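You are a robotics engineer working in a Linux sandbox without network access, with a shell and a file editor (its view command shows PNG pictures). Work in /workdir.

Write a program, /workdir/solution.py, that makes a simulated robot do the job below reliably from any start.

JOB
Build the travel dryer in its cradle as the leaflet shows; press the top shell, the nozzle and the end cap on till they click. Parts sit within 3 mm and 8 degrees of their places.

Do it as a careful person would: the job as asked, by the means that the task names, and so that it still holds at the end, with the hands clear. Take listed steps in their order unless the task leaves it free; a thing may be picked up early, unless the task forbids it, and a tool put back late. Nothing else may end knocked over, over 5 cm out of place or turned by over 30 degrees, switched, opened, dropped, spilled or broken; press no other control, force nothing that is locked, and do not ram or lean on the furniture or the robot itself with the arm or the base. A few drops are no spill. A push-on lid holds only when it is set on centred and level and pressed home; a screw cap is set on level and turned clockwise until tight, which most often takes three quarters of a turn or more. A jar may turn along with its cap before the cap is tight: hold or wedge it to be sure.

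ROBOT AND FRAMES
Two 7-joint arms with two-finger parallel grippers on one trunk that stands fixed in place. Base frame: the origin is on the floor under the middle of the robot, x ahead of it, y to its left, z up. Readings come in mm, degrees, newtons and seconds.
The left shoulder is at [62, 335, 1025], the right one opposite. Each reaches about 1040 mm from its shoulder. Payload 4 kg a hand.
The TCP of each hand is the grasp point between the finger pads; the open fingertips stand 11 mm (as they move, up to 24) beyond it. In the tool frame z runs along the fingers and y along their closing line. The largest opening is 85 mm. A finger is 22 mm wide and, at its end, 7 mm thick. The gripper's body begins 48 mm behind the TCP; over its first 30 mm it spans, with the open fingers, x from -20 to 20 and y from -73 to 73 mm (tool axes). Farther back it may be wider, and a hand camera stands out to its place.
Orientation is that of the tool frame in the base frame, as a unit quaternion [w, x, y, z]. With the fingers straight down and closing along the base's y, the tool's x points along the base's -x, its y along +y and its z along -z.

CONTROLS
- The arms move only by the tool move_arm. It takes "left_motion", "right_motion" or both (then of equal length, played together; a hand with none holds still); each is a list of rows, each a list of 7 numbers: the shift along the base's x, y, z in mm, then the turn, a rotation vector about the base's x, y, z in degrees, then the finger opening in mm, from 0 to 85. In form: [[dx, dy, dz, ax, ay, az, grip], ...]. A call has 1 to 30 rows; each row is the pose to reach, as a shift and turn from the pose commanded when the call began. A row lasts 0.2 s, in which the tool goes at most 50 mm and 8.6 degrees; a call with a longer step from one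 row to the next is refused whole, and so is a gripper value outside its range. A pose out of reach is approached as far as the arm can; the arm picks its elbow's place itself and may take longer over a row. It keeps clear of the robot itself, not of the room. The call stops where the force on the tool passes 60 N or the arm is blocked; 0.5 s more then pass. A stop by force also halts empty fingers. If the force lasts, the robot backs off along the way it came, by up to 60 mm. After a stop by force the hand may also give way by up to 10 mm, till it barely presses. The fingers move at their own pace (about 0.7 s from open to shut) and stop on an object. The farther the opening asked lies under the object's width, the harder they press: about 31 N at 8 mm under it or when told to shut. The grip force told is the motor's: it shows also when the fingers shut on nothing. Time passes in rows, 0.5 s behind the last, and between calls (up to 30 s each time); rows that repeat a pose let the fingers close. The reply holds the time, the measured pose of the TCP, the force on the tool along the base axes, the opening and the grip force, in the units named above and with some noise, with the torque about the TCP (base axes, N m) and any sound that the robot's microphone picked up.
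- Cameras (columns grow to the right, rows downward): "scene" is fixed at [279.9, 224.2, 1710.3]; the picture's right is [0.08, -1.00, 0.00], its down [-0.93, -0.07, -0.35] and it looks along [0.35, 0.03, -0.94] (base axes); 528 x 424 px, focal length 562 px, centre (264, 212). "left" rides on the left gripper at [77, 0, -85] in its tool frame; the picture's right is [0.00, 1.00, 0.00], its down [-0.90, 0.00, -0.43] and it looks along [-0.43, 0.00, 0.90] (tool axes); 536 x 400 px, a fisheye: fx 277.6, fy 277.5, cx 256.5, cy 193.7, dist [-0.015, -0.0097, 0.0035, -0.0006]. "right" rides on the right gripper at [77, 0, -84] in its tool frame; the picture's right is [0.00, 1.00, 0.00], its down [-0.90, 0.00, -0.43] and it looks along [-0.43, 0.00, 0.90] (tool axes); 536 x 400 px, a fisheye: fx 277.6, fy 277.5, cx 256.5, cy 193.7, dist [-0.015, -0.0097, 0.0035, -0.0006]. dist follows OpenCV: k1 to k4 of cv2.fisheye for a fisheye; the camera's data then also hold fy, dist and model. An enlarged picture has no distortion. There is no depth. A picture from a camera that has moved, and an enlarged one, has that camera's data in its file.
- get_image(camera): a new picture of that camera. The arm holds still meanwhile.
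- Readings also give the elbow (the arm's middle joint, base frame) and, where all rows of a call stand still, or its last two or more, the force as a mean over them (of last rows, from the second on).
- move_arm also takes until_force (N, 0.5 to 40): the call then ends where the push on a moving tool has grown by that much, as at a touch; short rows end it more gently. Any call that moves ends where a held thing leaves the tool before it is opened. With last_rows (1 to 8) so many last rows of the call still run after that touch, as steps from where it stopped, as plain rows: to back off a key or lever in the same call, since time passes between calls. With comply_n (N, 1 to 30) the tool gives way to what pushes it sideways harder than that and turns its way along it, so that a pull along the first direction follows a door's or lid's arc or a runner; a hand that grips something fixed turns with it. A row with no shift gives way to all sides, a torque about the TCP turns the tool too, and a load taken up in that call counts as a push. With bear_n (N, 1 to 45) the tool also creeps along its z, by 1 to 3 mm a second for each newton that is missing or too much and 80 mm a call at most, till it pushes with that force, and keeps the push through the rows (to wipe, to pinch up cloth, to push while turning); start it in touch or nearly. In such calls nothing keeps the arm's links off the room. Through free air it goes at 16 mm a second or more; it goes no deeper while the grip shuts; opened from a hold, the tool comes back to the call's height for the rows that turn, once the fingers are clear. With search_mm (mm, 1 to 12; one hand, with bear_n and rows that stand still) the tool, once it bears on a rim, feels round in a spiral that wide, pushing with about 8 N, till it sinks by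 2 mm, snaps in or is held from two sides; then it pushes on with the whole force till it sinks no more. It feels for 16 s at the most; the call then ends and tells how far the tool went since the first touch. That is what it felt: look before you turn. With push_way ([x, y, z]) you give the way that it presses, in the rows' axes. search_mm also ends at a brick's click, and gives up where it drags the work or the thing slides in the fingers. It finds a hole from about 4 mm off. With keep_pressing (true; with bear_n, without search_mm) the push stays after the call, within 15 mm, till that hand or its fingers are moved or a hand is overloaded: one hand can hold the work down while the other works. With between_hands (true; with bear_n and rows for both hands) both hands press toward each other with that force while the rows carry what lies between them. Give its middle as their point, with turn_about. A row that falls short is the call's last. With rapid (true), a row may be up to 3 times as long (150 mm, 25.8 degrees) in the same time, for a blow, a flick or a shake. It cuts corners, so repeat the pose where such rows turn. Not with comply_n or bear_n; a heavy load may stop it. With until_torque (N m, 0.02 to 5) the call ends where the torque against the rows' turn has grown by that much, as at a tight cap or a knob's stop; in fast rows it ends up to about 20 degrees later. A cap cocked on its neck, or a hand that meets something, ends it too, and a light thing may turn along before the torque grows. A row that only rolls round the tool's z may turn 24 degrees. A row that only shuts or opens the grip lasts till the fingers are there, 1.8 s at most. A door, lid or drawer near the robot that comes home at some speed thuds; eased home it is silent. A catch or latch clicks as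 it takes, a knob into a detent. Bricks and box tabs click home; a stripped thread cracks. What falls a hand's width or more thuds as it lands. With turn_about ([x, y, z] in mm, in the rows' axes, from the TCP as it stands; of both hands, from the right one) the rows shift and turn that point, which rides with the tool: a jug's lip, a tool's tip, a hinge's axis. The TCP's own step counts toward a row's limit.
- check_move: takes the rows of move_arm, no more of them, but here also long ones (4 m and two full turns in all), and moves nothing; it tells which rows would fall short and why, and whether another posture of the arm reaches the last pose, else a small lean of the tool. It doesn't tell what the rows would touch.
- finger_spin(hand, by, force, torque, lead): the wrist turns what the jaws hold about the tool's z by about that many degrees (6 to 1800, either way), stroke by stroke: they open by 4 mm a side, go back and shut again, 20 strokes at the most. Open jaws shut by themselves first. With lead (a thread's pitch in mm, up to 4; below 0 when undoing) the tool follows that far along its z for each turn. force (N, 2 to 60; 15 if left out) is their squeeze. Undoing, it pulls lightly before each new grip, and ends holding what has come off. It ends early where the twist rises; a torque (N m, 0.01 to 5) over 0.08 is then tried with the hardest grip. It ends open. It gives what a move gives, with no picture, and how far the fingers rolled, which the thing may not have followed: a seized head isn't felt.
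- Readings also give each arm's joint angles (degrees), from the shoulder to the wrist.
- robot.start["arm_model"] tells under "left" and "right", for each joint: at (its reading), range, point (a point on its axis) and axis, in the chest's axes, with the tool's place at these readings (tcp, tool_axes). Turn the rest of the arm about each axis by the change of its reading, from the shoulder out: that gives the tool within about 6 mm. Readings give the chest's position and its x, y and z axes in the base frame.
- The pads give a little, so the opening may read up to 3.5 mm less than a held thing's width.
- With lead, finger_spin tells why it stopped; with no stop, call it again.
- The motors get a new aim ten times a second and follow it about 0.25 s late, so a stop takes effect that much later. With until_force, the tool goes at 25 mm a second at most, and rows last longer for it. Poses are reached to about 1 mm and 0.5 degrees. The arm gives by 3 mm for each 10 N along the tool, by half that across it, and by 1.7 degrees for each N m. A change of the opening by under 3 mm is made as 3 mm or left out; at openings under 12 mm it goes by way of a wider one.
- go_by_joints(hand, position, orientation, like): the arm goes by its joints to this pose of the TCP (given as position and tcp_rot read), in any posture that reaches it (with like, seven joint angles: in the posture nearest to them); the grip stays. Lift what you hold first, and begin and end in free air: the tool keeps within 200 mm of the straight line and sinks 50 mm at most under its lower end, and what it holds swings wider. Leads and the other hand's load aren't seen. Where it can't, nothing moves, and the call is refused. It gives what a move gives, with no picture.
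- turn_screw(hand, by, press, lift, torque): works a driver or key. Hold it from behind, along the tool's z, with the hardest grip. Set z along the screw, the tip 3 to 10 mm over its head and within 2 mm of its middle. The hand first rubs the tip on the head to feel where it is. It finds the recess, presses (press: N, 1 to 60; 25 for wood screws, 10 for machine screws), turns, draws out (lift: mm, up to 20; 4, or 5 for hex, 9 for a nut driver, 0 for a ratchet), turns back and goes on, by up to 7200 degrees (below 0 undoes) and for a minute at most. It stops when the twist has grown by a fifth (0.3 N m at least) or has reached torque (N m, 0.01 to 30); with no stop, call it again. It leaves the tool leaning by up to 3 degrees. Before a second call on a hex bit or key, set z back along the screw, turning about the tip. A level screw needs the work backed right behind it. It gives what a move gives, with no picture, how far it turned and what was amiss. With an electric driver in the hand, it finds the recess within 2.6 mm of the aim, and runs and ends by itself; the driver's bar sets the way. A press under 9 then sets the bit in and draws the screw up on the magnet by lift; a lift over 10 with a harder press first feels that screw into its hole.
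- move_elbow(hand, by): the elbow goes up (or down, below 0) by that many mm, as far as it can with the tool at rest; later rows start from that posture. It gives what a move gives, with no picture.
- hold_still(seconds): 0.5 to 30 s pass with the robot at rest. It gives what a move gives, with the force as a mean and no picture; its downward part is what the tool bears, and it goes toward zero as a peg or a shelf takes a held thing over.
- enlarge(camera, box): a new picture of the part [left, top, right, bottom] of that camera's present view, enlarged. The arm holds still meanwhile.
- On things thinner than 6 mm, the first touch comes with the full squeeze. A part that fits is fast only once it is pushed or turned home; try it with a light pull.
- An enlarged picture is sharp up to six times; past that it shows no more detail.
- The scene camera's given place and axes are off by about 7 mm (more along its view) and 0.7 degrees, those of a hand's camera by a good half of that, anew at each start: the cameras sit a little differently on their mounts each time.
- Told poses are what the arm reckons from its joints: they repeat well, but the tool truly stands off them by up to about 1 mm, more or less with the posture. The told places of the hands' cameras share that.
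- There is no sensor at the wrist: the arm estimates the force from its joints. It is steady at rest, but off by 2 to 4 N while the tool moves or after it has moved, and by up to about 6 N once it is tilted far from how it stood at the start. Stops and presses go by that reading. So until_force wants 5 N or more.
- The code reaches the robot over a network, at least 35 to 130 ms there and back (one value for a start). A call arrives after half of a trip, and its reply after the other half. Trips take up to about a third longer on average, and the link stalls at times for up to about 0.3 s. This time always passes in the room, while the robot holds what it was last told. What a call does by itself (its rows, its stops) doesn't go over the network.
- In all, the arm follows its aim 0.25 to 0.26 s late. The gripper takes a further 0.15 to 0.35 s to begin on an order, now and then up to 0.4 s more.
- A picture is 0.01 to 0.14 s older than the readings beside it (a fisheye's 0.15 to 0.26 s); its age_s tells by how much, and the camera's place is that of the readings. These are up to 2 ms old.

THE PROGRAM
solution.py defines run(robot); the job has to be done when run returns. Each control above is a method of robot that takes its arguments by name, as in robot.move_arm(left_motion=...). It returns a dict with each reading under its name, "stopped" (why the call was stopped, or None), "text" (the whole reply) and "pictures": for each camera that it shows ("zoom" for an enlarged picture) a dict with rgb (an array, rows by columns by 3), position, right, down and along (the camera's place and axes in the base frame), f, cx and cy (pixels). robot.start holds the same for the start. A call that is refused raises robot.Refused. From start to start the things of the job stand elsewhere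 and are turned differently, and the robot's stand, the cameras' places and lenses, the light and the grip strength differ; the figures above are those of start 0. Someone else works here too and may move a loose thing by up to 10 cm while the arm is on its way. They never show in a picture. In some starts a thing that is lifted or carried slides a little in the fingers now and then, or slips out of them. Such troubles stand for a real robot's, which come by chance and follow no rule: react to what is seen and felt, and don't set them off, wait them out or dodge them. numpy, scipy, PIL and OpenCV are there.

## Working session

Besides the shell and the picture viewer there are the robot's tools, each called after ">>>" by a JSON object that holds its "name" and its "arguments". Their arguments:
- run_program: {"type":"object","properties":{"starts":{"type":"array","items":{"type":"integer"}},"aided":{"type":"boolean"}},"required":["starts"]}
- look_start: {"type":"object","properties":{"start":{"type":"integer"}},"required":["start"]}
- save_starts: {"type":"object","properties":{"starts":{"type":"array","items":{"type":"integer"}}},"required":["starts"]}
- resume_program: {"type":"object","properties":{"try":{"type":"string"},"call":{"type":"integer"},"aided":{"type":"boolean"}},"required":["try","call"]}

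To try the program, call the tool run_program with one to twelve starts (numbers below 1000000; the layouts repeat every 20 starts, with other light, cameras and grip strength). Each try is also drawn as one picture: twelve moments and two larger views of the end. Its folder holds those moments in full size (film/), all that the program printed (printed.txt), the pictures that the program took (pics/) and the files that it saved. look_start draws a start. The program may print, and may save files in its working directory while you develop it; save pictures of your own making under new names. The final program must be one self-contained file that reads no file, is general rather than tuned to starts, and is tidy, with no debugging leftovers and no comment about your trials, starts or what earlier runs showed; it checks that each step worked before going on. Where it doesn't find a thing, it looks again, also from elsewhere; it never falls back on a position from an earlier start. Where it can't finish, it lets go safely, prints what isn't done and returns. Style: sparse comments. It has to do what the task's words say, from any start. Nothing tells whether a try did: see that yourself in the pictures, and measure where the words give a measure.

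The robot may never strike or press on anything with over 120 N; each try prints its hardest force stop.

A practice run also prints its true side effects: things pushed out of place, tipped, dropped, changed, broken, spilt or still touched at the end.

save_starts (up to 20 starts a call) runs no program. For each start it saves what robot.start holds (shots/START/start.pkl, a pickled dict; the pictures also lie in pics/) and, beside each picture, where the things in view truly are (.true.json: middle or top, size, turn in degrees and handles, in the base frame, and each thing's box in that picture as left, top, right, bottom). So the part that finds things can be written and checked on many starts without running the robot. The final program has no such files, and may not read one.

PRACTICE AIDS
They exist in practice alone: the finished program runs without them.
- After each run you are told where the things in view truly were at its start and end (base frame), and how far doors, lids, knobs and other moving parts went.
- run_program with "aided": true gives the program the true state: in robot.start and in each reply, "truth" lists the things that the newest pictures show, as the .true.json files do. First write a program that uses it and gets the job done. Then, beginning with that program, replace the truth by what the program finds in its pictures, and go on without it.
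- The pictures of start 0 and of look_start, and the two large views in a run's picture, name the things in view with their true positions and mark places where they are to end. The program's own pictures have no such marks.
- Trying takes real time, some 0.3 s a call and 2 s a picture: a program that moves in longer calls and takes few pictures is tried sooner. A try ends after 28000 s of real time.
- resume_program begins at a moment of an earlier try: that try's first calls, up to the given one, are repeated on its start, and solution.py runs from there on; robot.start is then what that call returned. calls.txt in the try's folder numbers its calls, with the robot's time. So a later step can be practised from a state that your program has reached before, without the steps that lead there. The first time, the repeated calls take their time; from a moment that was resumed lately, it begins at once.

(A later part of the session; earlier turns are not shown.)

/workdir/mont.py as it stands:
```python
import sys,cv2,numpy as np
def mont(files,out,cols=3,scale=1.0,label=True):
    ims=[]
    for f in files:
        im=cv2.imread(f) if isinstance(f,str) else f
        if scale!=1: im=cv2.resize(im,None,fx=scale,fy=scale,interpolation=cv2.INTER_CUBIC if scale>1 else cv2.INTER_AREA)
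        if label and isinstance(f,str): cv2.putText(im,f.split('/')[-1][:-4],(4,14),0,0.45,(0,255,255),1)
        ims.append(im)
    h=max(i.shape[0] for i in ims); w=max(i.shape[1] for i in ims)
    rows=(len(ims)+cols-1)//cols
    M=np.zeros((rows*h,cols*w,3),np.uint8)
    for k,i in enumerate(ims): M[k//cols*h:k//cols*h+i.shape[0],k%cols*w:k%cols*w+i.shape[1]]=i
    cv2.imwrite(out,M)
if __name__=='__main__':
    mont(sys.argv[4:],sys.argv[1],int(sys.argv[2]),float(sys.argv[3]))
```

View /workdir/v/a.png

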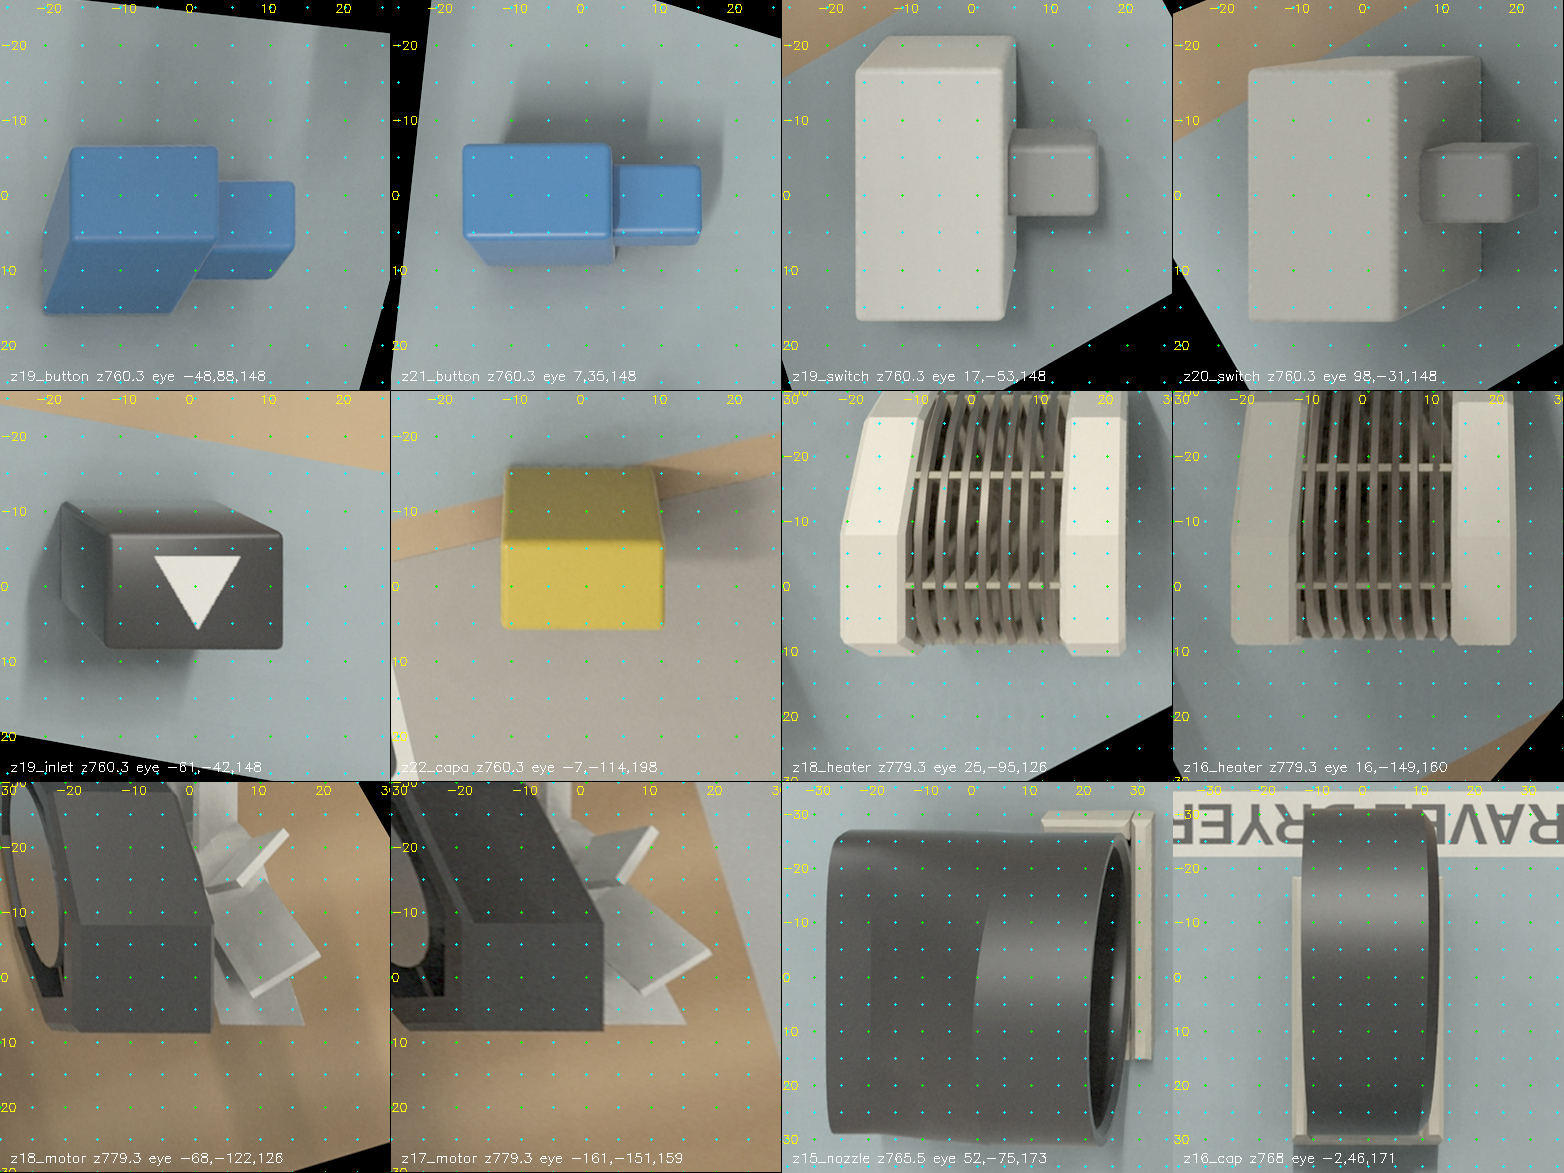

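```bash
cd /workdir; cat > exp2.py <<'E'
import numpy as np, cv2, pickle, time
from scipy.spatial.transform import Rotation as Rot
R0=np.diag([-1.,1,-1])
def Rz(a): return Rot.from_euler('z',a,degrees=True).as_matrix()
def Ry(a): return Rot.from_euler('y',a,degrees=True).as_matrix()
def Rx(a): return Rot.from_euler('x',a,degrees=True).as_matrix()
def q2R(q): return Rot.from_quat([q[1],q[2],q[3],q[0]]).as_matrix()
def tip(w): return np.sqrt(57.5**2-(w/2-5.6)**2)-33
class Arm:
    def __init__(s,robot,side):
        s.r=robot; s.side=side; s.L=robot.start
        if side+'_position' not in s.L: s.L=robot.hold_still(seconds=.5)
        s.g=min(85,s.L[side+'_grip_width'])
        if s.L[side+'_gripper_force']>5: s.g=0
    @property
    def p(s): return np.array(s.L[s.side+'_position'])
    @property
    def R(s): return q2R(s.L[s.side+'_tcp_rot'])
    def show(s,tag,p=None,R=None):
        L=s.L; k=s.side
        extra=[l for l in L['text'].split('\n') if not l.startswith(('left_','right_','clock','chest','left joints','right joints'))]
        print(tag,s.p,'' if p is None else 'e'+str((s.p-p).round(1)),'' if R is None else Rot.from_matrix(s.R@R.T).as_rotvec(degrees=True).round(1),'F',L[k+'_wrist_force'],'w',L[k+'_grip_width'],L[k+'_gripper_force'],L['stopped'] or '',*extra)
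    def go(s,p=None,R=None,g=None,step=40,hold=0,tag=None,**kw):
        p=s.p if p is None else np.array(p,float); R1=s.R if R is None else R; g=s.g if g is None else g
        d=p-s.p; w=Rot.from_matrix(R1@s.R.T).as_rotvec(degrees=True)
        n=max(1,int(np.ceil(max(np.linalg.norm(d)/step,np.linalg.norm(w)/8))))
        n=min(n,30-hold)
        rows=[[*(d*k/n),*(w*k/n),g] for k in list(range(1,n+1))+[n]*hold]
        s.L=s.r.move_arm(**{s.side+'_motion':[[float(x) for x in r] for r in rows]},**kw); s.g=g
        if tag or s.L['stopped']: s.show(tag,p,R1)
    def yaw(s):
        x=-s.R[:,0]; y=np.degrees(np.arctan2(x[1],x[0])); j=s.L[s.side+'_joint angles'][6]
        return y+360*np.round((-180-j-y)/360)
    def travel(s,p,yaw,tilt=np.eye(3),g=None,z=880):
        if s.p[2]<z-2: s.go([*s.p[:2],z])
        while abs(yaw-s.yaw())>170: s.go(R=Rz(s.yaw()+120*np.sign(yaw-s.yaw()))@R0)
        s.go([p[0],p[1],z],tilt@Rz(yaw)@R0,g)
    def fine(s,p,R,tag='fine'):
        for k in range(3):
            s.go(p,R,hold=1,step=20,tag=tag if tag else None)
            if np.abs(s.p-p).max()<.25: break
    def pic(s,name,box=None,cam=None):
        cam=cam or s.side
        r=s.r.get_image(camera=cam) if box is None else s.r.enlarge(camera=cam,box=[int(b) for b in box])
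        P=dict(r['pictures'][cam if box is None else 'zoom']); P['tool']=(s.p,s.R); P['truth']=r.get('truth'); P['w']=s.L[s.side+'_grip_width']
        pickle.dump(P,open(name+'.pkl','wb')); cv2.imwrite(name+'.png',P['rgb'][...,::-1])
        return P
S=np.array([743.6,292.7,785.3]); OFF=np.array([.6,-.3,-.7])
def pick(a,c,yaw,w,up,tilt=np.eye(3),name='',gap=14):
    R=tilt@Rz(yaw)@R0; p=np.array(c)+OFF-R[:,2]*(tip(w)+up)
    a.travel(p,yaw,tilt,min(85,w+gap)); a.fine(p+[0,0,25],R,None); a.pic(name+'_0pre',[168,130,368,330])
    a.go(p,R,step=10,until_force=8); a.fine(p,R,None)
    a.go(p,R,g=max(0,w-9),hold=4,tag=name+' grip'); a.pic(name+'_1grip',[188,160,348,320])
    return R,p-(np.array(c)+OFF)
def place(a,c,yaw,w,up,tilt=np.eye(3),name='',hover=25,gap=6):
    R=tilt@Rz(yaw)@R0; p=S+c-R[:,2]*(tip(w)+up)
    a.travel(p,yaw,tilt); a.fine(p+[0,0,hover],R,name+' hover'); a.pic(name+'_2hover',[168,130,368,330])
    a.go(p-[0,0,3],R,step=3,until_force=6,tag=name+' down')
    a.go(g=max(15,w+gap),hold=3,tag=name+' open'); a.go(a.p+[0,0,40],R)
    P=a.pic(name+'_3done',[168,100,368,300]); print([ (t['name'],t['centre'],t['yaw'],t['tilt']) for t in P['truth'] if name in t['name']])
E
cat exp2.py > solution.py; cat >> solution.py <<'E'
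def run(robot):
    a=Arm(robot,'left')
    pick(a,[682,500,763.5],-180,5,7,name='screen'); place(a,[0,54.4,0],-180,5,7,name='screen')
    pick(a,[682,420,761],-180,5,7,name='grille'); place(a,[0,-52.5,0],-180,5,7,name='grille')
    pick(a,[765.3,425.4,760],-118,40,1,name='heater'); place(a,[0,-21,0],-90,40,1,name='heater')
    t=Rot.from_rotvec(-22*np.array([np.cos(np.radians(73)),np.sin(np.radians(73)),0]),degrees=True).as_matrix()
    c=np.array([830,521,760])-8*np.array([np.cos(np.radians(73)),np.sin(np.radians(73)),0])
    pick(a,c,-107,40,1,t,name='motor')
E
sed -i '$ d' solution.py; sed -i '$ d' solution.py; sed -i '$ d' solution.py
cat >> solution.py <<'E'
    pick(a,[568,179,750.5]-6*(Rz(60)@[1,0,0]),-120,34,1,name='switch'); place(a,[-72,14,-.9],-270,34,1,name='switch',hover=14)
    pick(a,[623,182,750.5],-174,32,1,name='button'); place(a,[-43,8,-.9],-180,32,1,name='button',hover=14)
    pick(a,[561,288,750.5],-350,24,2,name='inlet'); place(a,[-124.5,14,-.9],-180,24,2,name='inlet',hover=14)
    pick(a,[593,11,750.5],-103,22,2,name='capacitor'); place(a,[-101,14,-.9],-180,22,2,name='capacitor',hover=14)
E
```

```text
(no output)
```

>>> {"name": "run_program", "arguments": {"starts": [3], "aided": true}}

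```text
start 3: the program ran to its end; ended at 181 s after 150 calls; force stops 0; side effects: none; picture: runs/006_start3/film.png
truly, at the start (base frame, mm): heater middle [765.0, 425.0, 760.0], turned 152.0 degrees; fan motor middle [830.0, 521.0, 760.0], turned -130.0 degrees; mouth grille middle [682.0, 420.0, 761.0], turned 0.0 degrees; intake screen middle [682.0, 500.0, 764.0], turned 0.0 degrees; cold shot button middle [623.0, 182.0, 750.0], turned -84.0 degrees; switch block middle [568.0, 179.0, 750.0], turned 60.0 degrees; capacitor middle [593.0, 11.0, 750.0], turned -13.0 degrees; cord inlet middle [561.0, 288.0, 750.0], turned 100.0 degrees; top shell middle [730.0, 98.0, 763.0], turned -90.0 degrees; slim nozzle middle [596.0, 410.0, 766.0], turned 90.0 degrees; end cap middle [595.0, 511.0, 769.0], turned 180.0 degrees; bottom shell middle [690.0, 293.0, 771.0], turned -90.0 degrees; filter cap middle [728.0, -188.0, 884.0], turned -25.0 degrees; lint basket middle [728.0, -188.0, 883.0], turned -90.0 degrees
truly, at the end (base frame, mm): heater middle [743.0, 273.0, 786.0], turned 74.0 degrees; fan motor middle [830.0, 521.0, 760.0], turned -130.0 degrees; mouth grille middle [743.0, 241.0, 786.0], turned 0.0 degrees; intake screen middle [743.0, 348.0, 786.0], turned 0.0 degrees; cold shot button middle [700.0, 301.0, 785.0], turned -90.0 degrees; switch block middle [671.0, 301.0, 785.0], turned -90.0 degrees; capacitor middle [642.0, 307.0, 785.0], turned -90.0 degrees; cord inlet middle [617.0, 306.0, 785.0], turned -90.0 degrees; top shell middle [730.0, 98.0, 763.0], turned -90.0 degrees; slim nozzle middle [596.0, 410.0, 766.0], turned 90.0 degrees; end cap middle [595.0, 511.0, 769.0], turned 180.0 degrees; bottom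 shell middle [690.0, 293.0, 771.0], turned -90.0 degrees; travel dryer leaflet middle [939.0, 255.0, 873.0], turned -91.0 degrees; new fan middle [668.0, -53.0, 752.0], turned -90.0 degrees; filter cap middle [728.0, -188.0, 884.0], turned -25.0 degrees; lint basket middle [728.0, -188.0, 883.0], turned -90.0 degrees
 along as the tool got
heater open [744.4 271.4 815. ] e[0. 0. 0.] [0. 0. 0.] F [-0.1, -1.0, 1.6] w 46.0 0.2 
[('heater', [743.0, 273.0, 786.0], 129.0, 90)]
switch grip [565.4 173.7 774.6] e[-0.2  0.2  0.4] [0.1 0.3 0. ] F [2.7, -1.2, 1.7] w 34.1 38.7 
switch hover [671.7 306.9 822.7] e[ 0.1  0.2 -0.1] [ 0.2  0.  -0.2] F [1.0, -0.6, 2.0] w 34.1 38.5 
switch down [672.  307.  809.2] e[0.4 0.3 3.4] [-0.3 -0.2 -0.1] F [1.0, 0.0, 5.4] w 34.1 38.6 
switch open [671.9 307.  809.3] e[-0.1  0.   0.1] [0. 0. 0.] F [0.8, 0.3, 1.3] w 39.5 0.0 
[('switch block', [671.0, 301.0, 785.0], -90.0, 0)]
button grip [624.1 181.5 775.1] e[ 0.5 -0.2  0.7] [ 0.  -0.1  0.2] F [1.9, -1.4, 1.5] w 32.5 33.2 
button hover [700.8 301.  823.9] e[0.2 0.3 0.9] [ 0.1 -0.3 -0.3] F [1.1, 0.8, 0.9] w 32.5 33.0 
button hover [700.2 300.  822.4] e[-0.4 -0.7 -0.6] [0.2 0.1 0.1] F [2.3, 0.5, 1.7] w 32.5 33.1 
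button hover [701.4 301.1 823.3] e[0.8 0.4 0.3] [0.1 0.1 0.1] F [1.7, -0.4, 1.2] w 32.5 32.9 
button down [700.7 301.2 809.5] e[0.1 0.5 3.5] [-0.3 -0.5  0.2] F [0.0, 1.7, 4.9] w 32.5 33.3 
button open [700.7 301.2 809.6] e[0.  0.  0.1] [0.1 0.  0. ] F [1.4, 0.9, 0.9] w 38.5 0.1 
[('cold shot button', [700.0, 301.0, 785.0], -90.0, 0)]
inlet grip [560.7 287.7 776. ] e[-0.9  0.   0.1] [ 0.1 -0.3 -0.2] F [2.1, -0.7, 2.1] w 23.9 37.7 
inlet hover [618.6 306.8 824.7] e[-0.5  0.1  0.2] [ 0.2 -0.3 -0. ] F [0.1, -1.3, 0.1] w 23.9 38.1 
inlet hover [619.7 306.8 824. ] e[ 0.6  0.1 -0.5] [-0.2  0.3 -0. ] F [-0.1, -1.8, 1.4] w 23.9 38.4 
inlet hover [618.8 306.7 824.9] e[-0.3  0.   0.4] [ 0.2 -0.3 -0. ] F [0.3, -1.3, 1.7] w 23.9 38.2 
inlet down [619.7 306.6 810. ] e[ 0.6 -0.1  2.5] [-0.1 -0.1 -0. ] F [2.8, -0.3, 4.9] w 23.9 38.4 
inlet open [619.7 306.6 810.1] e[0.  0.  0.1] [0. 0. 0.] F [2.0, -0.1, 0.7] w 29.6 0.0 
[('cord inlet', [617.0, 307.0, 785.0], -90.0, 0)]
capacitor grip [593.8  10.3 775.6] e[ 0.2 -0.4 -0.4] [ 0.1 -0.3  0.4] F [0.6, -1.3, 0.8] w 22.1 31.5 
capacitor hover [641.8 307.4 825. ] e[-0.8  0.7  0.4] [-0.1 -0.1  0.2] F [0.4, 0.3, 0.5] w 22.1 31.9 
capacitor hover [642.9 307.  824.7] e[0.3 0.3 0.1] [-0.1 -0.1 -0.2] F [0.5, -0.5, 1.4] w 22.1 31.4 
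capacitor hover [642.9 306.8 824.6] e[ 0.3  0.1 -0. ] [-0.1  0.5  0.3] F [0.4, -0.9, 1.6] w 22.1 31.1 
capacitor down [642.9 306.9 810.1] e[0.3 0.2 2.5] [ 0.3 -0.3 -0.2] F [-0.9, 0.7, 4.7] w 22.1 31.2 
capacitor open [643.2 307.3 809.8] e[ 0.3  0.4 -0.3] [0. 0. 0.] F [-0.9, 0.6, 4.5] w 28.1 0.1 
[('capacitor', [642.0, 307.0, 785.0], -90.0, 0)]
```

```bash
cd /workdir; D=$(ls -d runs/* | tail -1); echo $D; cut -c1-220 $D/printed.txt | head -40
```

```text
runs/006_start3
screen grip [682.6 500.2 794.2] e[ 0.   0.5 -0. ] [-0.1 -0.2  0.2] F [1.9, -0.9, 2.5] w 4.7 36.0 
screen hover [743.4 345.9 842.5] e[-0.2 -1.2  0.8] [-0.5 -0.2 -0.2] F [1.8, -1.3, 0.7] w 4.7 35.8 
screen hover [743.9 346.9 840.8] e[ 0.3 -0.2 -0.9] [0.2 0.  0.1] F [1.7, 0.6, 1.2] w 4.7 36.2 
screen hover [743.5 346.9 842.1] e[-0.1 -0.2  0.4] [0.2 0.  0.1] F [2.1, 0.4, 0.4] w 4.7 35.6 
screen down [742.9 348.  816. ] e[-0.7  0.9  2.3] [-0.1  0.1 -0.2] F [0.0, -0.2, 1.8] w 4.7 36.1 stopped in row 10 (left hand): the force on the tool changed by as much as was asked; the commanded pose now lies on the ro
screen open [743.9 347.8 816.2] e[ 1.  -0.2  0.2] [0. 0. 0.] F [0.7, -0.9, 1.2] w 14.8 0.0 
[('intake screen', [743.0, 348.0, 786.0], 6.0, 90)]
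grille grip [682.4 419.7 791.8] e[-0.2  0.   0.1] [ 0.2  0.3 -0. ] F [0.6, 0.5, -0.2] w 4.7 35.9 
grille hover [743.7 240.5 841.7] e[ 0.1  0.3 -0. ] [-0.1 -0.1  0.1] F [1.2, -0.8, 1.5] w 4.7 36.3 
grille hover [743.4 239.6 841.1] e[-0.2 -0.6 -0.6] [-0.1 -0.   0.1] F [0.9, -1.4, 0.6] w 4.7 36.1 
grille hover [743.5 240.4 842.5] e[-0.1  0.2  0.8] [ 0.3 -0.1 -0.5] F [2.2, -0.7, 1.4] w 4.7 36.3 
grille down [743.2 240.3 815. ] e[-0.4  0.1  1.3] [-0.1  0.1  0.1] F [0.7, 0.6, 3.8] w 4.7 35.9 
grille open [743.6 240.7 813.5] e[ 0.4  0.4 -1.5] [0. 0. 0.] F [2.1, -0.7, 1.1] w 14.8 0.2 
[('mouth grille', [743.0, 240.0, 786.0], 18.0, 91)]
heater grip [766.7 424.  784.4] e[ 0.8 -1.1  1.4] [-0.3  0.1 -0.2] F [2.6, 0.8, 3.9] w 40.0 31.4 
heater hover [743.2 271.6 833.8] e[-0.4 -0.1 -0.2] [ 0.1 -0.1 -0. ] F [2.8, -0.1, -0.1] w 40.0 31.1 
heater hover [743.2 271.4 833.3] e[-0.4 -0.3 -0.7] [ 0.1 -0.1 -0. ] F [3.1, 0.0, -0.1] w 40.0 31.4 
heater hover [744.6 272.2 834. ] e[1.  0.5 0. ] [-0.3  0.5 -0. ] F [1.3, -0.2, 1.7] w 40.0 31.1 
heater down [744.4 271.4 815. ] e[ 0.8 -0.3  9. ] [ 0.1 -0.1 -0. ] F [-0.1, -1.0, 2.1] w 40.0 30.7 stopped in row 9 (left hand): the force on the tool changed by as much as was asked; the commanded pose now lies on the r
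heater open [744.4 271.4 815. ] e[0. 0. 0.] [0. 0. 0.] F [-0.1, -1.0, 1.6] w 46.0 0.2 
[('heater', [743.0, 273.0, 786.0], 129.0, 90)]
switch grip [565.4 173.7 774.6] e[-0.2  0.2  0.4] [0.1 0.3 0. ] F [2.7, -1.2, 1.7] w 34.1 38.7 
switch hover [671.7 306.9 822.7] e[ 0.1  0.2 -0.1] [ 0.2  0.  -0.2] F [1.0, -0.6, 2.0] w 34.1 38.5 
switch down [672.  307.  809.2] e[0.4 0.3 3.4] [-0.3 -0.2 -0.1] F [1.0, 0.0, 5.4] w 34.1 38.6 
switch open [671.9 307.  809.3] e[-0.1  0.   0.1] [0. 0. 0.] F [0.8, 0.3, 1.3] w 39.5 0.0 
[('switch block', [671.0, 301.0, 785.0], -90.0, 0)]
button grip [624.1 181.5 775.1] e[ 0.5 -0.2  0.7] [ 0.  -0.1  0.2] F [1.9, -1.4, 1.5] w 32.5 33.2 
button hover [700.8 301.  823.9] e[0.2 0.3 0.9] [ 0.1 -0.3 -0.3] F [1.1, 0.8, 0.9] w 32.5 33.0 
button hover [700.2 300.  822.4] e[-0.4 -0.7 -0.6] [0.2 0.1 0.1] F [2.3, 0.5, 1.7] w 32.5 33.1 
button hover [701.4 301.1 823.3] e[0.8 0.4 0.3] [0.1 0.1 0.1] F [1.7, -0.4, 1.2] w 32.5 32.9 
button down [700.7 301.2 809.5] e[0.1 0.5 3.5] [-0.3 -0.5  0.2] F [0.0, 1.7, 4.9] w 32.5 33.3 
button open [700.7 301.2 809.6] e[0.  0.  0.1] [0.1 0.  0. ] F [1.4, 0.9, 0.9] w 38.5 0.1 
[('cold shot button', [700.0, 301.0, 785.0], -90.0, 0)]
inlet grip [560.7 287.7 776. ] e[-0.9  0.   0.1] [ 0.1 -0.3 -0.2] F [2.1, -0.7, 2.1] w 23.9 37.7 
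inlet hover [618.6 306.8 824.7] e[-0.5  0.1  0.2] [ 0.2 -0.3 -0. ] F [0.1, -1.3, 0.1] w 23.9 38.1 
inlet hover [619.7 306.8 824. ] e[ 0.6  0.1 -0.5] [-0.2  0.3 -0. ] F [-0.1, -1.8, 1.4] w 23.9 38.4 
inlet hover [618.8 306.7 824.9] e[-0.3  0.   0.4] [ 0.2 -0.3 -0. ] F [0.3, -1.3, 1.7] w 23.9 38.2 
inlet down [619.7 306.6 810. ] e[ 0.6 -0.1  2.5] [-0.1 -0.1 -0. ] F [2.8, -0.3, 4.9] w 23.9 38.4 
inlet open [619.7 306.6 810.1] e[0.  0.  0.1] [0. 0. 0.] F [2.0, -0.1, 0.7] w 29.6 0.0 
[('cord inlet', [617.0, 307.0, 785.0], -90.0, 0)]
```

```bash
cd /workdir; D=runs/006_start3; grep "heater down" $D/printed.txt; python3 mont.py v/a.png 4 0.73 $D/screen_[123]*.png $D/grille_3*.png $D/heater_*.png $D/button_*.png $D/switch_2*.png $D/inlet_2*.png $D/capacitor_[23]*.png; tail -3 $D/calls.txt
cat exp2.py > solution.py; cat >> solution.py <<'E'
def run(robot):
    a=Arm(robot,'left')
    a.travel([700,300,880],-180,g=20)
    p0=a.p
    def seq(tag,rowsets,**kw):
        cmd=np.zeros(3); base=a.p; out=[]
        for rows in rowsets:
            a.L=robot.move_arm(left_motion=[[*map(float,r),0,0,0,20] for r in rows],**kw); cmd=cmd+rows[-1]
            out.append(a.p-base-cmd)
        print(tag,' '.join(str(o.round(1)) for o in out))
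    seq('still',[[[0,0,0]]]*4)
    seq('still3',[[[0,0,0]]*3]*3)
    seq('0.3x',[[[.3,0,0]]*2]*8)
    seq('0.05y',[[[0,.05,0]]*2]*5)
    seq('1z',[[[0,0,-1]]*2]*8)
    seq('5z',[[[0,0,-2.5],[0,0,-5],[0,0,-5]],[[0,0,2.5],[0,0,5],[0,0,5]]]*4)
    seq('5z force',[[[0,0,-2.5],[0,0,-5],[0,0,-5]],[[0,0,2.5],[0,0,5],[0,0,5]]]*4,until_force=10)
    seq('30z',[[[0,0,15],[0,0,30],[0,0,30]],[[0,0,-15],[0,0,-30],[0,0,-30]]]*3)
    for k in range(4):
        a.L=robot.hold_still(seconds=1); print(a.p)
E
```

```text
heater down [744.4 271.4 815. ] e[ 0.8 -0.3  9. ] [ 0.1 -0.1 -0. ] F [-0.1, -1.0, 2.1] w 40.0 30.7 stopped in row 9 (left hand): the force on the tool changed by as much as was asked; the commanded pose now lies on the row's line, as far along as the tool got stopped in row 9 (left hand): the force on the tool changed by as much as was asked; the commanded pose now lies on the row's line, as far along as the tool got
148 180.2 s move_arm
149 181.0 s move_arm
150 181.1 s enlarge
```

View /workdir/v/a.png

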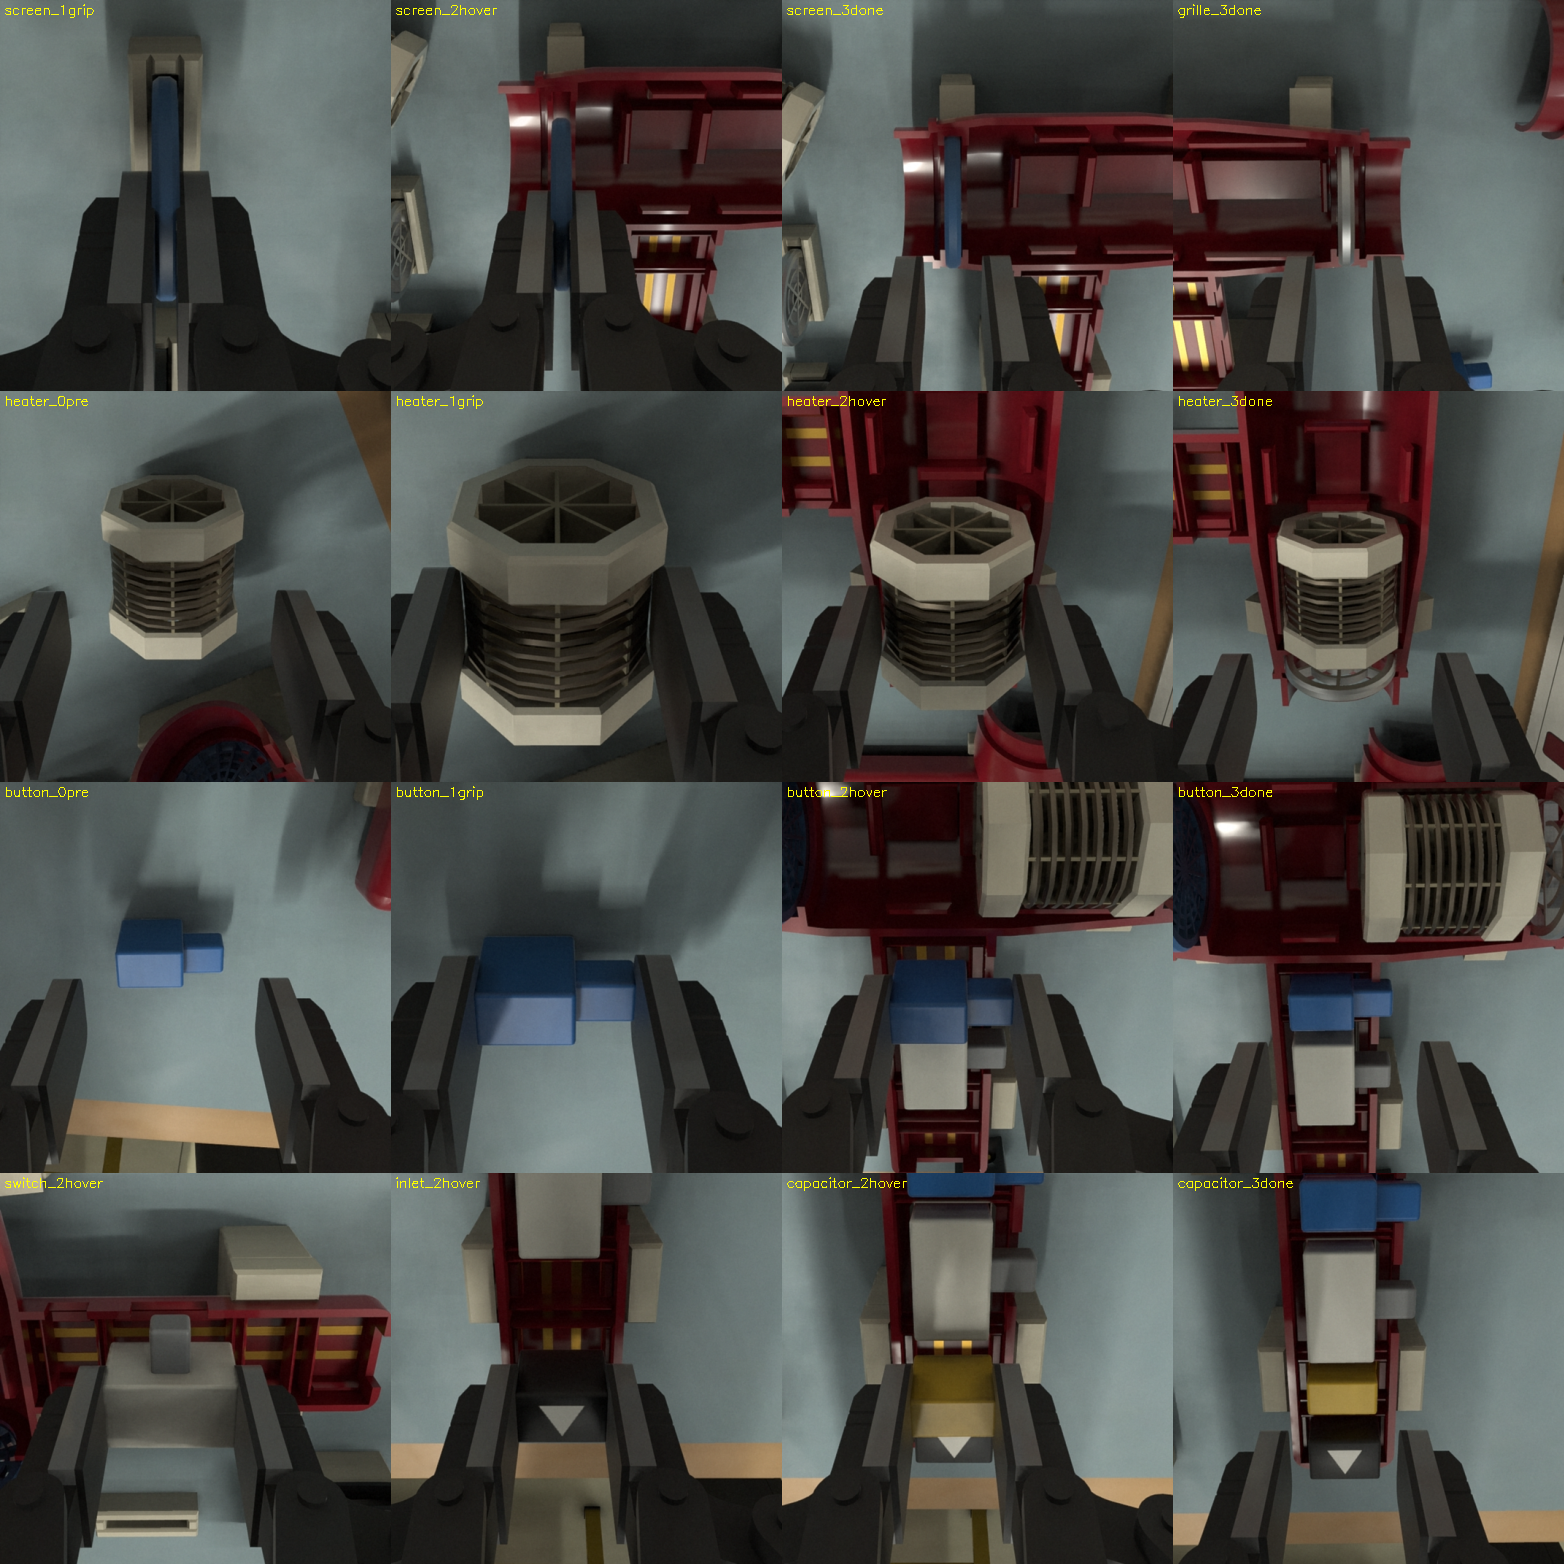

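>>> {"name": "resume_program", "arguments": {"try": "006_start3", "call": 150, "aided": true}}

```text
start 3: the program ran to its end; ended at 241 s after 56 calls; force stops 0; side effects: none; picture: runs/007_start3/film.png
truly, at the start (base frame, mm): heater middle [765.0, 425.0, 760.0], turned 152.0 degrees; fan motor middle [830.0, 521.0, 760.0], turned -130.0 degrees; mouth grille middle [682.0, 420.0, 761.0], turned 0.0 degrees; intake screen middle [682.0, 500.0, 764.0], turned 0.0 degrees; cold shot button middle [623.0, 182.0, 750.0], turned -84.0 degrees; switch block middle [568.0, 179.0, 750.0], turned 60.0 degrees; capacitor middle [593.0, 11.0, 750.0], turned -13.0 degrees; cord inlet middle [561.0, 288.0, 750.0], turned 100.0 degrees; top shell middle [730.0, 98.0, 763.0], turned -90.0 degrees; slim nozzle middle [596.0, 410.0, 766.0], turned 90.0 degrees; end cap middle [595.0, 511.0, 769.0], turned 180.0 degrees; bottom shell middle [690.0, 293.0, 771.0], turned -90.0 degrees; filter cap middle [728.0, -188.0, 884.0], turned -25.0 degrees; lint basket middle [728.0, -188.0, 883.0], turned -90.0 degrees
truly, at the end (base frame, mm): heater middle [743.0, 273.0, 786.0], turned 74.0 degrees; fan motor middle [830.0, 521.0, 760.0], turned -130.0 degrees; mouth grille middle [743.0, 241.0, 786.0], turned 0.0 degrees; intake screen middle [743.0, 348.0, 786.0], turned 0.0 degrees; cold shot button middle [700.0, 301.0, 785.0], turned -90.0 degrees; switch block middle [671.0, 301.0, 785.0], turned -90.0 degrees; capacitor middle [642.0, 307.0, 785.0], turned -90.0 degrees; cord inlet middle [617.0, 306.0, 785.0], turned -90.0 degrees; top shell middle [730.0, 98.0, 763.0], turned -90.0 degrees; slim nozzle middle [596.0, 410.0, 766.0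], turned 90.0 degrees; end cap middle [595.0, 511.0, 769.0], turned 180.0 degrees; bottom shell middle [690.0, 293.0, 771.0], turned -90.0 degrees; travel dryer leaflet middle [939.0, 255.0, 873.0], turned -91.0 degrees; new fan middle [668.0, -53.0, 752.0], turned -90.0 degrees; filter cap middle [728.0, -188.0, 884.0], turned -25.0 degrees; lint basket middle [728.0, -188.0, 883.0], turned -90.0 degrees
still [-0.4 -0.2 -0.1] [-0.4 -0.2  0. ] [-0.4 -0.2 -0.1] [-0.4 -0.2 -0.1]
still3 [0. 0. 0.] [0. 0. 0.] [0. 0. 0.]
0.3x [-0.3  0.   0. ] [ 0.6 -0.1  0. ] [ 0.3 -0.1  0.1] [-0.  -0.1  0.1] [ 0.5  0.  -0.1] [0.2 0.  0. ] [-0.1  0.   0. ] [ 0.7 -0.5  0. ]
0.05y [0.  0.  0.2] [ 0.  -0.   0.1] [ 0.  -0.2  0.1] [ 0.  -0.2  0.1] [ 0.  -0.2  0.1]
1z [0.1 0.  0. ] [-0.1  0.1 -0.2] [-0.1  0.3 -0.2] [-0.1  0.  -0.5] [-0.1  0.   0.6] [-0.2  0.1 -0.4] [-0.2  0.2 -0.3] [-0.2  0.  -0.7]
5z [0.1 0.1 0.3] [-0.3  0.2  1.3] [-0.3  0.2  0.2] [-0.4  0.2  0.4] [-0.1  0.2  0.5] [-0.6  0.3  0.6] [-0.4  0.3  0.4] [0.2 0.  0.6]
5z force [-0.8  0.3  0.5] [-0.4  0.3  0.3] [-0.4  0.5  0. ] [-0.7  0.5 -0.2] [-0.4  0.2 -0.2] [-0.7  0.4  0.2] [-0.6  0.4 -0.1] [-0.4  0.2  0.6]
30z [ 0.2  0.4 -0.4] [-0.2  0.4 -0.3] [-0.4  0.3 -0.4] [ 0.1  0.6 -0.4] [-0.1  0.2 -0.5] [-0.1  0.2 -0.6]
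[702.3 300.  872.5]
[702.3 300.  872.5]
[702.3 300.  872.5]
[702.3 300.  872.5]
```

```bash
cd /workdir; python3 - <<'E'
s=open('exp2.py').read()
s=s.replace("        if s.L[side+'_gripper_force']>5: s.g=0","        if s.L[side+'_gripper_force']>5: s.g=0\n        s.cp,s.cR=s.p,s.R")
s=s.replace("p=s.p if p is None else np.array(p,float); R1=s.R if R is None else R","p=s.cp if p is None else np.array(p,float); R1=s.cR if R is None else R")
s=s.replace("d=p-s.p; w=Rot.from_matrix(R1@s.R.T)","d=p-s.cp; w=Rot.from_matrix(R1@s.cR.T)")
s=s.replace("s.g=g\n        if tag","s.g=g\n        s.cp,s.cR=(s.p,s.R) if s.L['stopped'] or np.linalg.norm(s.p-p)>4 else (p,R1)\n        if tag")
s=s.replace("""        for k in range(3):
            s.go(p,R,hold=1,step=20,tag=tag if tag else None)
            if np.abs(s.p-p).max()<.25: break""","""        s.go(p,R,hold=1,step=20)
        for k in range(3):
            if np.abs(s.p-p).max()<.35: break
            s.go(s.cp+.7*(p-s.p),R,hold=1)
        if tag: s.show(tag+f' k{k}',p,R)""")
s=s.replace("L['stopped'] or '',*extra)","*[e[:150] for e in extra])")
open('exp2.py','w').write(s)
E
cat exp2.py > solution.py; cat >> solution.py <<'E'
def truth(a,names,cam='scene',box=None,tag='t'):
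    P=a.pic(tag,box,cam); print([(t['name'],t['centre'],t['yaw'],t['tilt']) for t in P['truth'] if any(n in t['name'] for n in names)])
def run(robot):
    a=Arm(robot,'left')
    ax=np.array([np.cos(np.radians(73)),np.sin(np.radians(73)),0])
    t=Rot.from_rotvec(-17*ax,degrees=True).as_matrix()
    a.travel([720,480,880],-107)
    pick(a,np.array([830,521,760])-8*ax,-107,40,1,t,name='motor',gap=18)
    a.go(a.cp+[-30,0,60])
    place(a,[0,18,0],-90,40,1,name='motor')
    # top shell, by the handle
    c=np.array([783,98,748])+[-58,14,0]
    pick(a,c,-180,36,1,name='top')
    a.go(a.cp+[0,0,30],tag='lift')
    R=Rz(-180)@R0; p=S+[-58,14,tip(36)+1]
    a.travel(p,-180,z=860); a.fine(p+[0,0,28],R,'hover'); a.pic('top_2hover',[68,0,468,400])
    a.go(p-[0,0,3],R,step=3,until_force=6,tag='down'); truth(a,['shell'],'left',[68,0,468,400],'top_3down')
    for f in [10,15,20]:
        a.go(a.cp-[0,0,8],R,step=1,until_force=f,tag=f'press{f}'); truth(a,['shell'],'left',[68,0,468,400],f'top_4press{f}')
    a.go(g=50,hold=3,tag='open'); a.go(a.p+[0,0,40]); truth(a,['shell'],'left',[68,0,468,400],'top_5done')
E
```

```text
(no output)
```

>>> {"name": "resume_program", "arguments": {"try": "006_start3", "call": 150, "aided": true}}

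```text
start 3: the program ran to its end; ended at 244 s after 54 calls; force stops 0; side effects: none; picture: runs/008_start3/film.png
truly, at the start (base frame, mm): heater middle [765.0, 425.0, 760.0], turned 152.0 degrees; fan motor middle [830.0, 521.0, 760.0], turned -130.0 degrees; mouth grille middle [682.0, 420.0, 761.0], turned 0.0 degrees; intake screen middle [682.0, 500.0, 764.0], turned 0.0 degrees; cold shot button middle [623.0, 182.0, 750.0], turned -84.0 degrees; switch block middle [568.0, 179.0, 750.0], turned 60.0 degrees; capacitor middle [593.0, 11.0, 750.0], turned -13.0 degrees; cord inlet middle [561.0, 288.0, 750.0], turned 100.0 degrees; top shell middle [730.0, 98.0, 763.0], turned -90.0 degrees; slim nozzle middle [596.0, 410.0, 766.0], turned 90.0 degrees; end cap middle [595.0, 511.0, 769.0], turned 180.0 degrees; bottom shell middle [690.0, 293.0, 771.0], turned -90.0 degrees; filter cap middle [728.0, -188.0, 884.0], turned -25.0 degrees; lint basket middle [728.0, -188.0, 883.0], turned -90.0 degrees
truly, at the end (base frame, mm): heater middle [743.0, 273.0, 786.0], turned 80.0 degrees; fan motor middle [831.0, 459.0, 760.0], turned 179.0 degrees; mouth grille middle [743.0, 241.0, 786.0], turned 1.0 degrees; intake screen middle [743.0, 348.0, 786.0], turned 1.0 degrees; cold shot button middle [700.0, 300.0, 785.0], turned -91.0 degrees; switch block middle [672.0, 300.0, 785.0], turned -90.0 degrees; capacitor middle [642.0, 307.0, 785.0], turned -90.0 degrees; cord inlet middle [618.0, 307.0, 785.0], turned -90.0 degrees; top shell middle [690.0, 292.0, 802.0], turned -90.0 degrees; slim nozzle middle [596.0, 410.0, 766.0], turned 90.0 degrees; end cap middle [595.0, 511.0, 769.0], turned 180.0 degrees; bottom shell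 middle [690.0, 293.0, 771.0], turned -90.0 degrees; travel dryer leaflet middle [939.0, 255.0, 873.0], turned -91.0 degrees; new fan middle [668.0, -53.0, 752.0], turned -90.0 degrees; filter cap middle [728.0, -188.0, 884.0], turned -25.0 degrees; lint basket middle [728.0, -188.0, 883.0], turned -90.0 degrees
motor grip [821.7 514.3 781.4] e[ 0.1 -0.8 -0.5] [-0.  -0.   0.1] F [1.4, -1.4, 1.3] w 42.1 39.0
None [765.9 401.7 879.3] e[22.3 91.  -0.7] [-1.  -7.8 -7.6] F [1.5, -0.2, 0.3] w 30.7 0.1 heard: thud stopped in row 4 (left hand): the held thing left the tool; the commanded pose is now the measured one
motor hover k2 [743.9 310.  834.2] e[ 0.3 -0.7  0.2] [ 0.2 -0.1 -0.2] F [0.7, -1.2, 2.1] w 30.7 0.1
motor down [743.8 311.1 808.7] e[0.2 0.4 2.7] [ 0.1 -0.2 -0.2] F [0.2, -0.7, 5.7] w 30.7 0.2
motor open [744.3 311.  807.4] e[0.7 0.3 1.4] [ 0.3  0.  -0.2] F [3.1, -0.1, 5.0] w 45.5 0.1
[('fan motor', [831.0, 459.0, 760.0], 179.0, 90)]
top grip [725.4 111.7 771.4] e[-0.2  0.  -0. ] [ 0.2 -0.1 -0. ] F [0.0, 0.6, 0.2] w 35.9 32.3
lift [725.1 111.9 801.2] e[-0.5  0.2 -0.2] [ 0.2  0.  -0. ] F [2.0, -0.1, 0.0] w 35.9 32.0
hover k2 [685.  307.2 836.7] e[-0.6  0.5 -0.7] [ 0.3  0.  -0. ] F [0.9, -0.9, 0.4] w 35.9 32.0
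down [686.  306.4 812.2] e[ 0.4 -0.3  5.8] [ 0.  -0.1 -0. ] F [1.3, -1.9, 2.3] w 35.9 32.0 stopped in row 11 (left hand): the force on the tool changed by as much as was asked; the commanded pose now lies on the row's line, as far along as t
[('top shell', [690.0, 293.0, 804.0], -90.0, 0), ('bottom shell', [690.0, 293.0, 771.0], -90.0, 0)]
press10 [686.  306.4 812.2] e[0. 0. 8.] [ 0.  -0.1 -0. ] F [0.5, -2.0, 2.2] w 35.9 31.8 stopped in row 8 (left hand): the force on the tool changed by as much as was asked; the commanded pose now lies on the row's line, as far along as th
[('top shell', [690.0, 293.0, 804.0], -90.0, 0), ('bottom shell', [690.0, 293.0, 771.0], -90.0, 0)]
press15 [686.  306.2 811.7] e[ 0.  -0.2  7.5] [-0.3 -0.5  0.2] F [-1.9, -1.6, 12.2] w 35.9 32.3
[('top shell', [690.0, 292.0, 804.0], -90.0, 1), ('bottom shell', [690.0, 293.0, 771.0], -90.0, 0)]
press20 [686.2 306.  811.6] e[ 0.2 -0.2  7.9] [-0.5  0.1  0.2] F [-5.8, -1.8, 25.5] w 35.9 32.4
[('top shell', [691.0, 292.0, 803.0], -90.0, 1), ('bottom shell', [690.0, 293.0, 771.0], -90.0, 0)]
open [685.8 306.4 812.2] e[-0.4  0.4  0.6] [-0.   0.1 -0. ] F [2.4, -1.6, 2.7] w 49.9 0.1
[('top shell', [690.0, 292.0, 802.0], -90.0, 0), ('bottom shell', [690.0, 293.0, 771.0], -90.0, 0)]
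```

```bash
cd /workdir; D=$(ls -d runs/* | tail -1); echo $D; cut -c1-320 $D/printed.txt | head -12;  tail -1 $D/calls.txt; python3 mont.py v/a.png 4 0.73 $D/motor_*.png $D/top_*.png
```

```text
runs/008_start3
motor grip [821.7 514.3 781.4] e[ 0.1 -0.8 -0.5] [-0.  -0.   0.1] F [1.4, -1.4, 1.3] w 42.1 39.0
None [765.9 401.7 879.3] e[22.3 91.  -0.7] [-1.  -7.8 -7.6] F [1.5, -0.2, 0.3] w 30.7 0.1 heard: thud stopped in row 4 (left hand): the held thing left the tool; the commanded pose is now the measured one
motor hover k2 [743.9 310.  834.2] e[ 0.3 -0.7  0.2] [ 0.2 -0.1 -0.2] F [0.7, -1.2, 2.1] w 30.7 0.1
motor down [743.8 311.1 808.7] e[0.2 0.4 2.7] [ 0.1 -0.2 -0.2] F [0.2, -0.7, 5.7] w 30.7 0.2
motor open [744.3 311.  807.4] e[0.7 0.3 1.4] [ 0.3  0.  -0.2] F [3.1, -0.1, 5.0] w 45.5 0.1
[('fan motor', [831.0, 459.0, 760.0], 179.0, 90)]
top grip [725.4 111.7 771.4] e[-0.2  0.  -0. ] [ 0.2 -0.1 -0. ] F [0.0, 0.6, 0.2] w 35.9 32.3
lift [725.1 111.9 801.2] e[-0.5  0.2 -0.2] [ 0.2  0.  -0. ] F [2.0, -0.1, 0.0] w 35.9 32.0
hover k2 [685.  307.2 836.7] e[-0.6  0.5 -0.7] [ 0.3  0.  -0. ] F [0.9, -0.9, 0.4] w 35.9 32.0
down [686.  306.4 812.2] e[ 0.4 -0.3  5.8] [ 0.  -0.1 -0. ] F [1.3, -1.9, 2.3] w 35.9 32.0 stopped in row 11 (left hand): the force on the tool changed by as much as was asked; the commanded pose now lies on the row's line, as far along as t
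[('top shell', [690.0, 293.0, 804.0], -90.0, 0), ('bottom shell', [690.0, 293.0, 771.0], -90.0, 0)]
press10 [686.  306.4 812.2] e[0. 0. 8.] [ 0.  -0.1 -0. ] F [0.5, -2.0, 2.2] w 35.9 31.8 stopped in row 8 (left hand): the force on the tool changed by as much as was asked; the commanded pose now lies on the row's line, as far along as th
204 244.0 s enlarge
```

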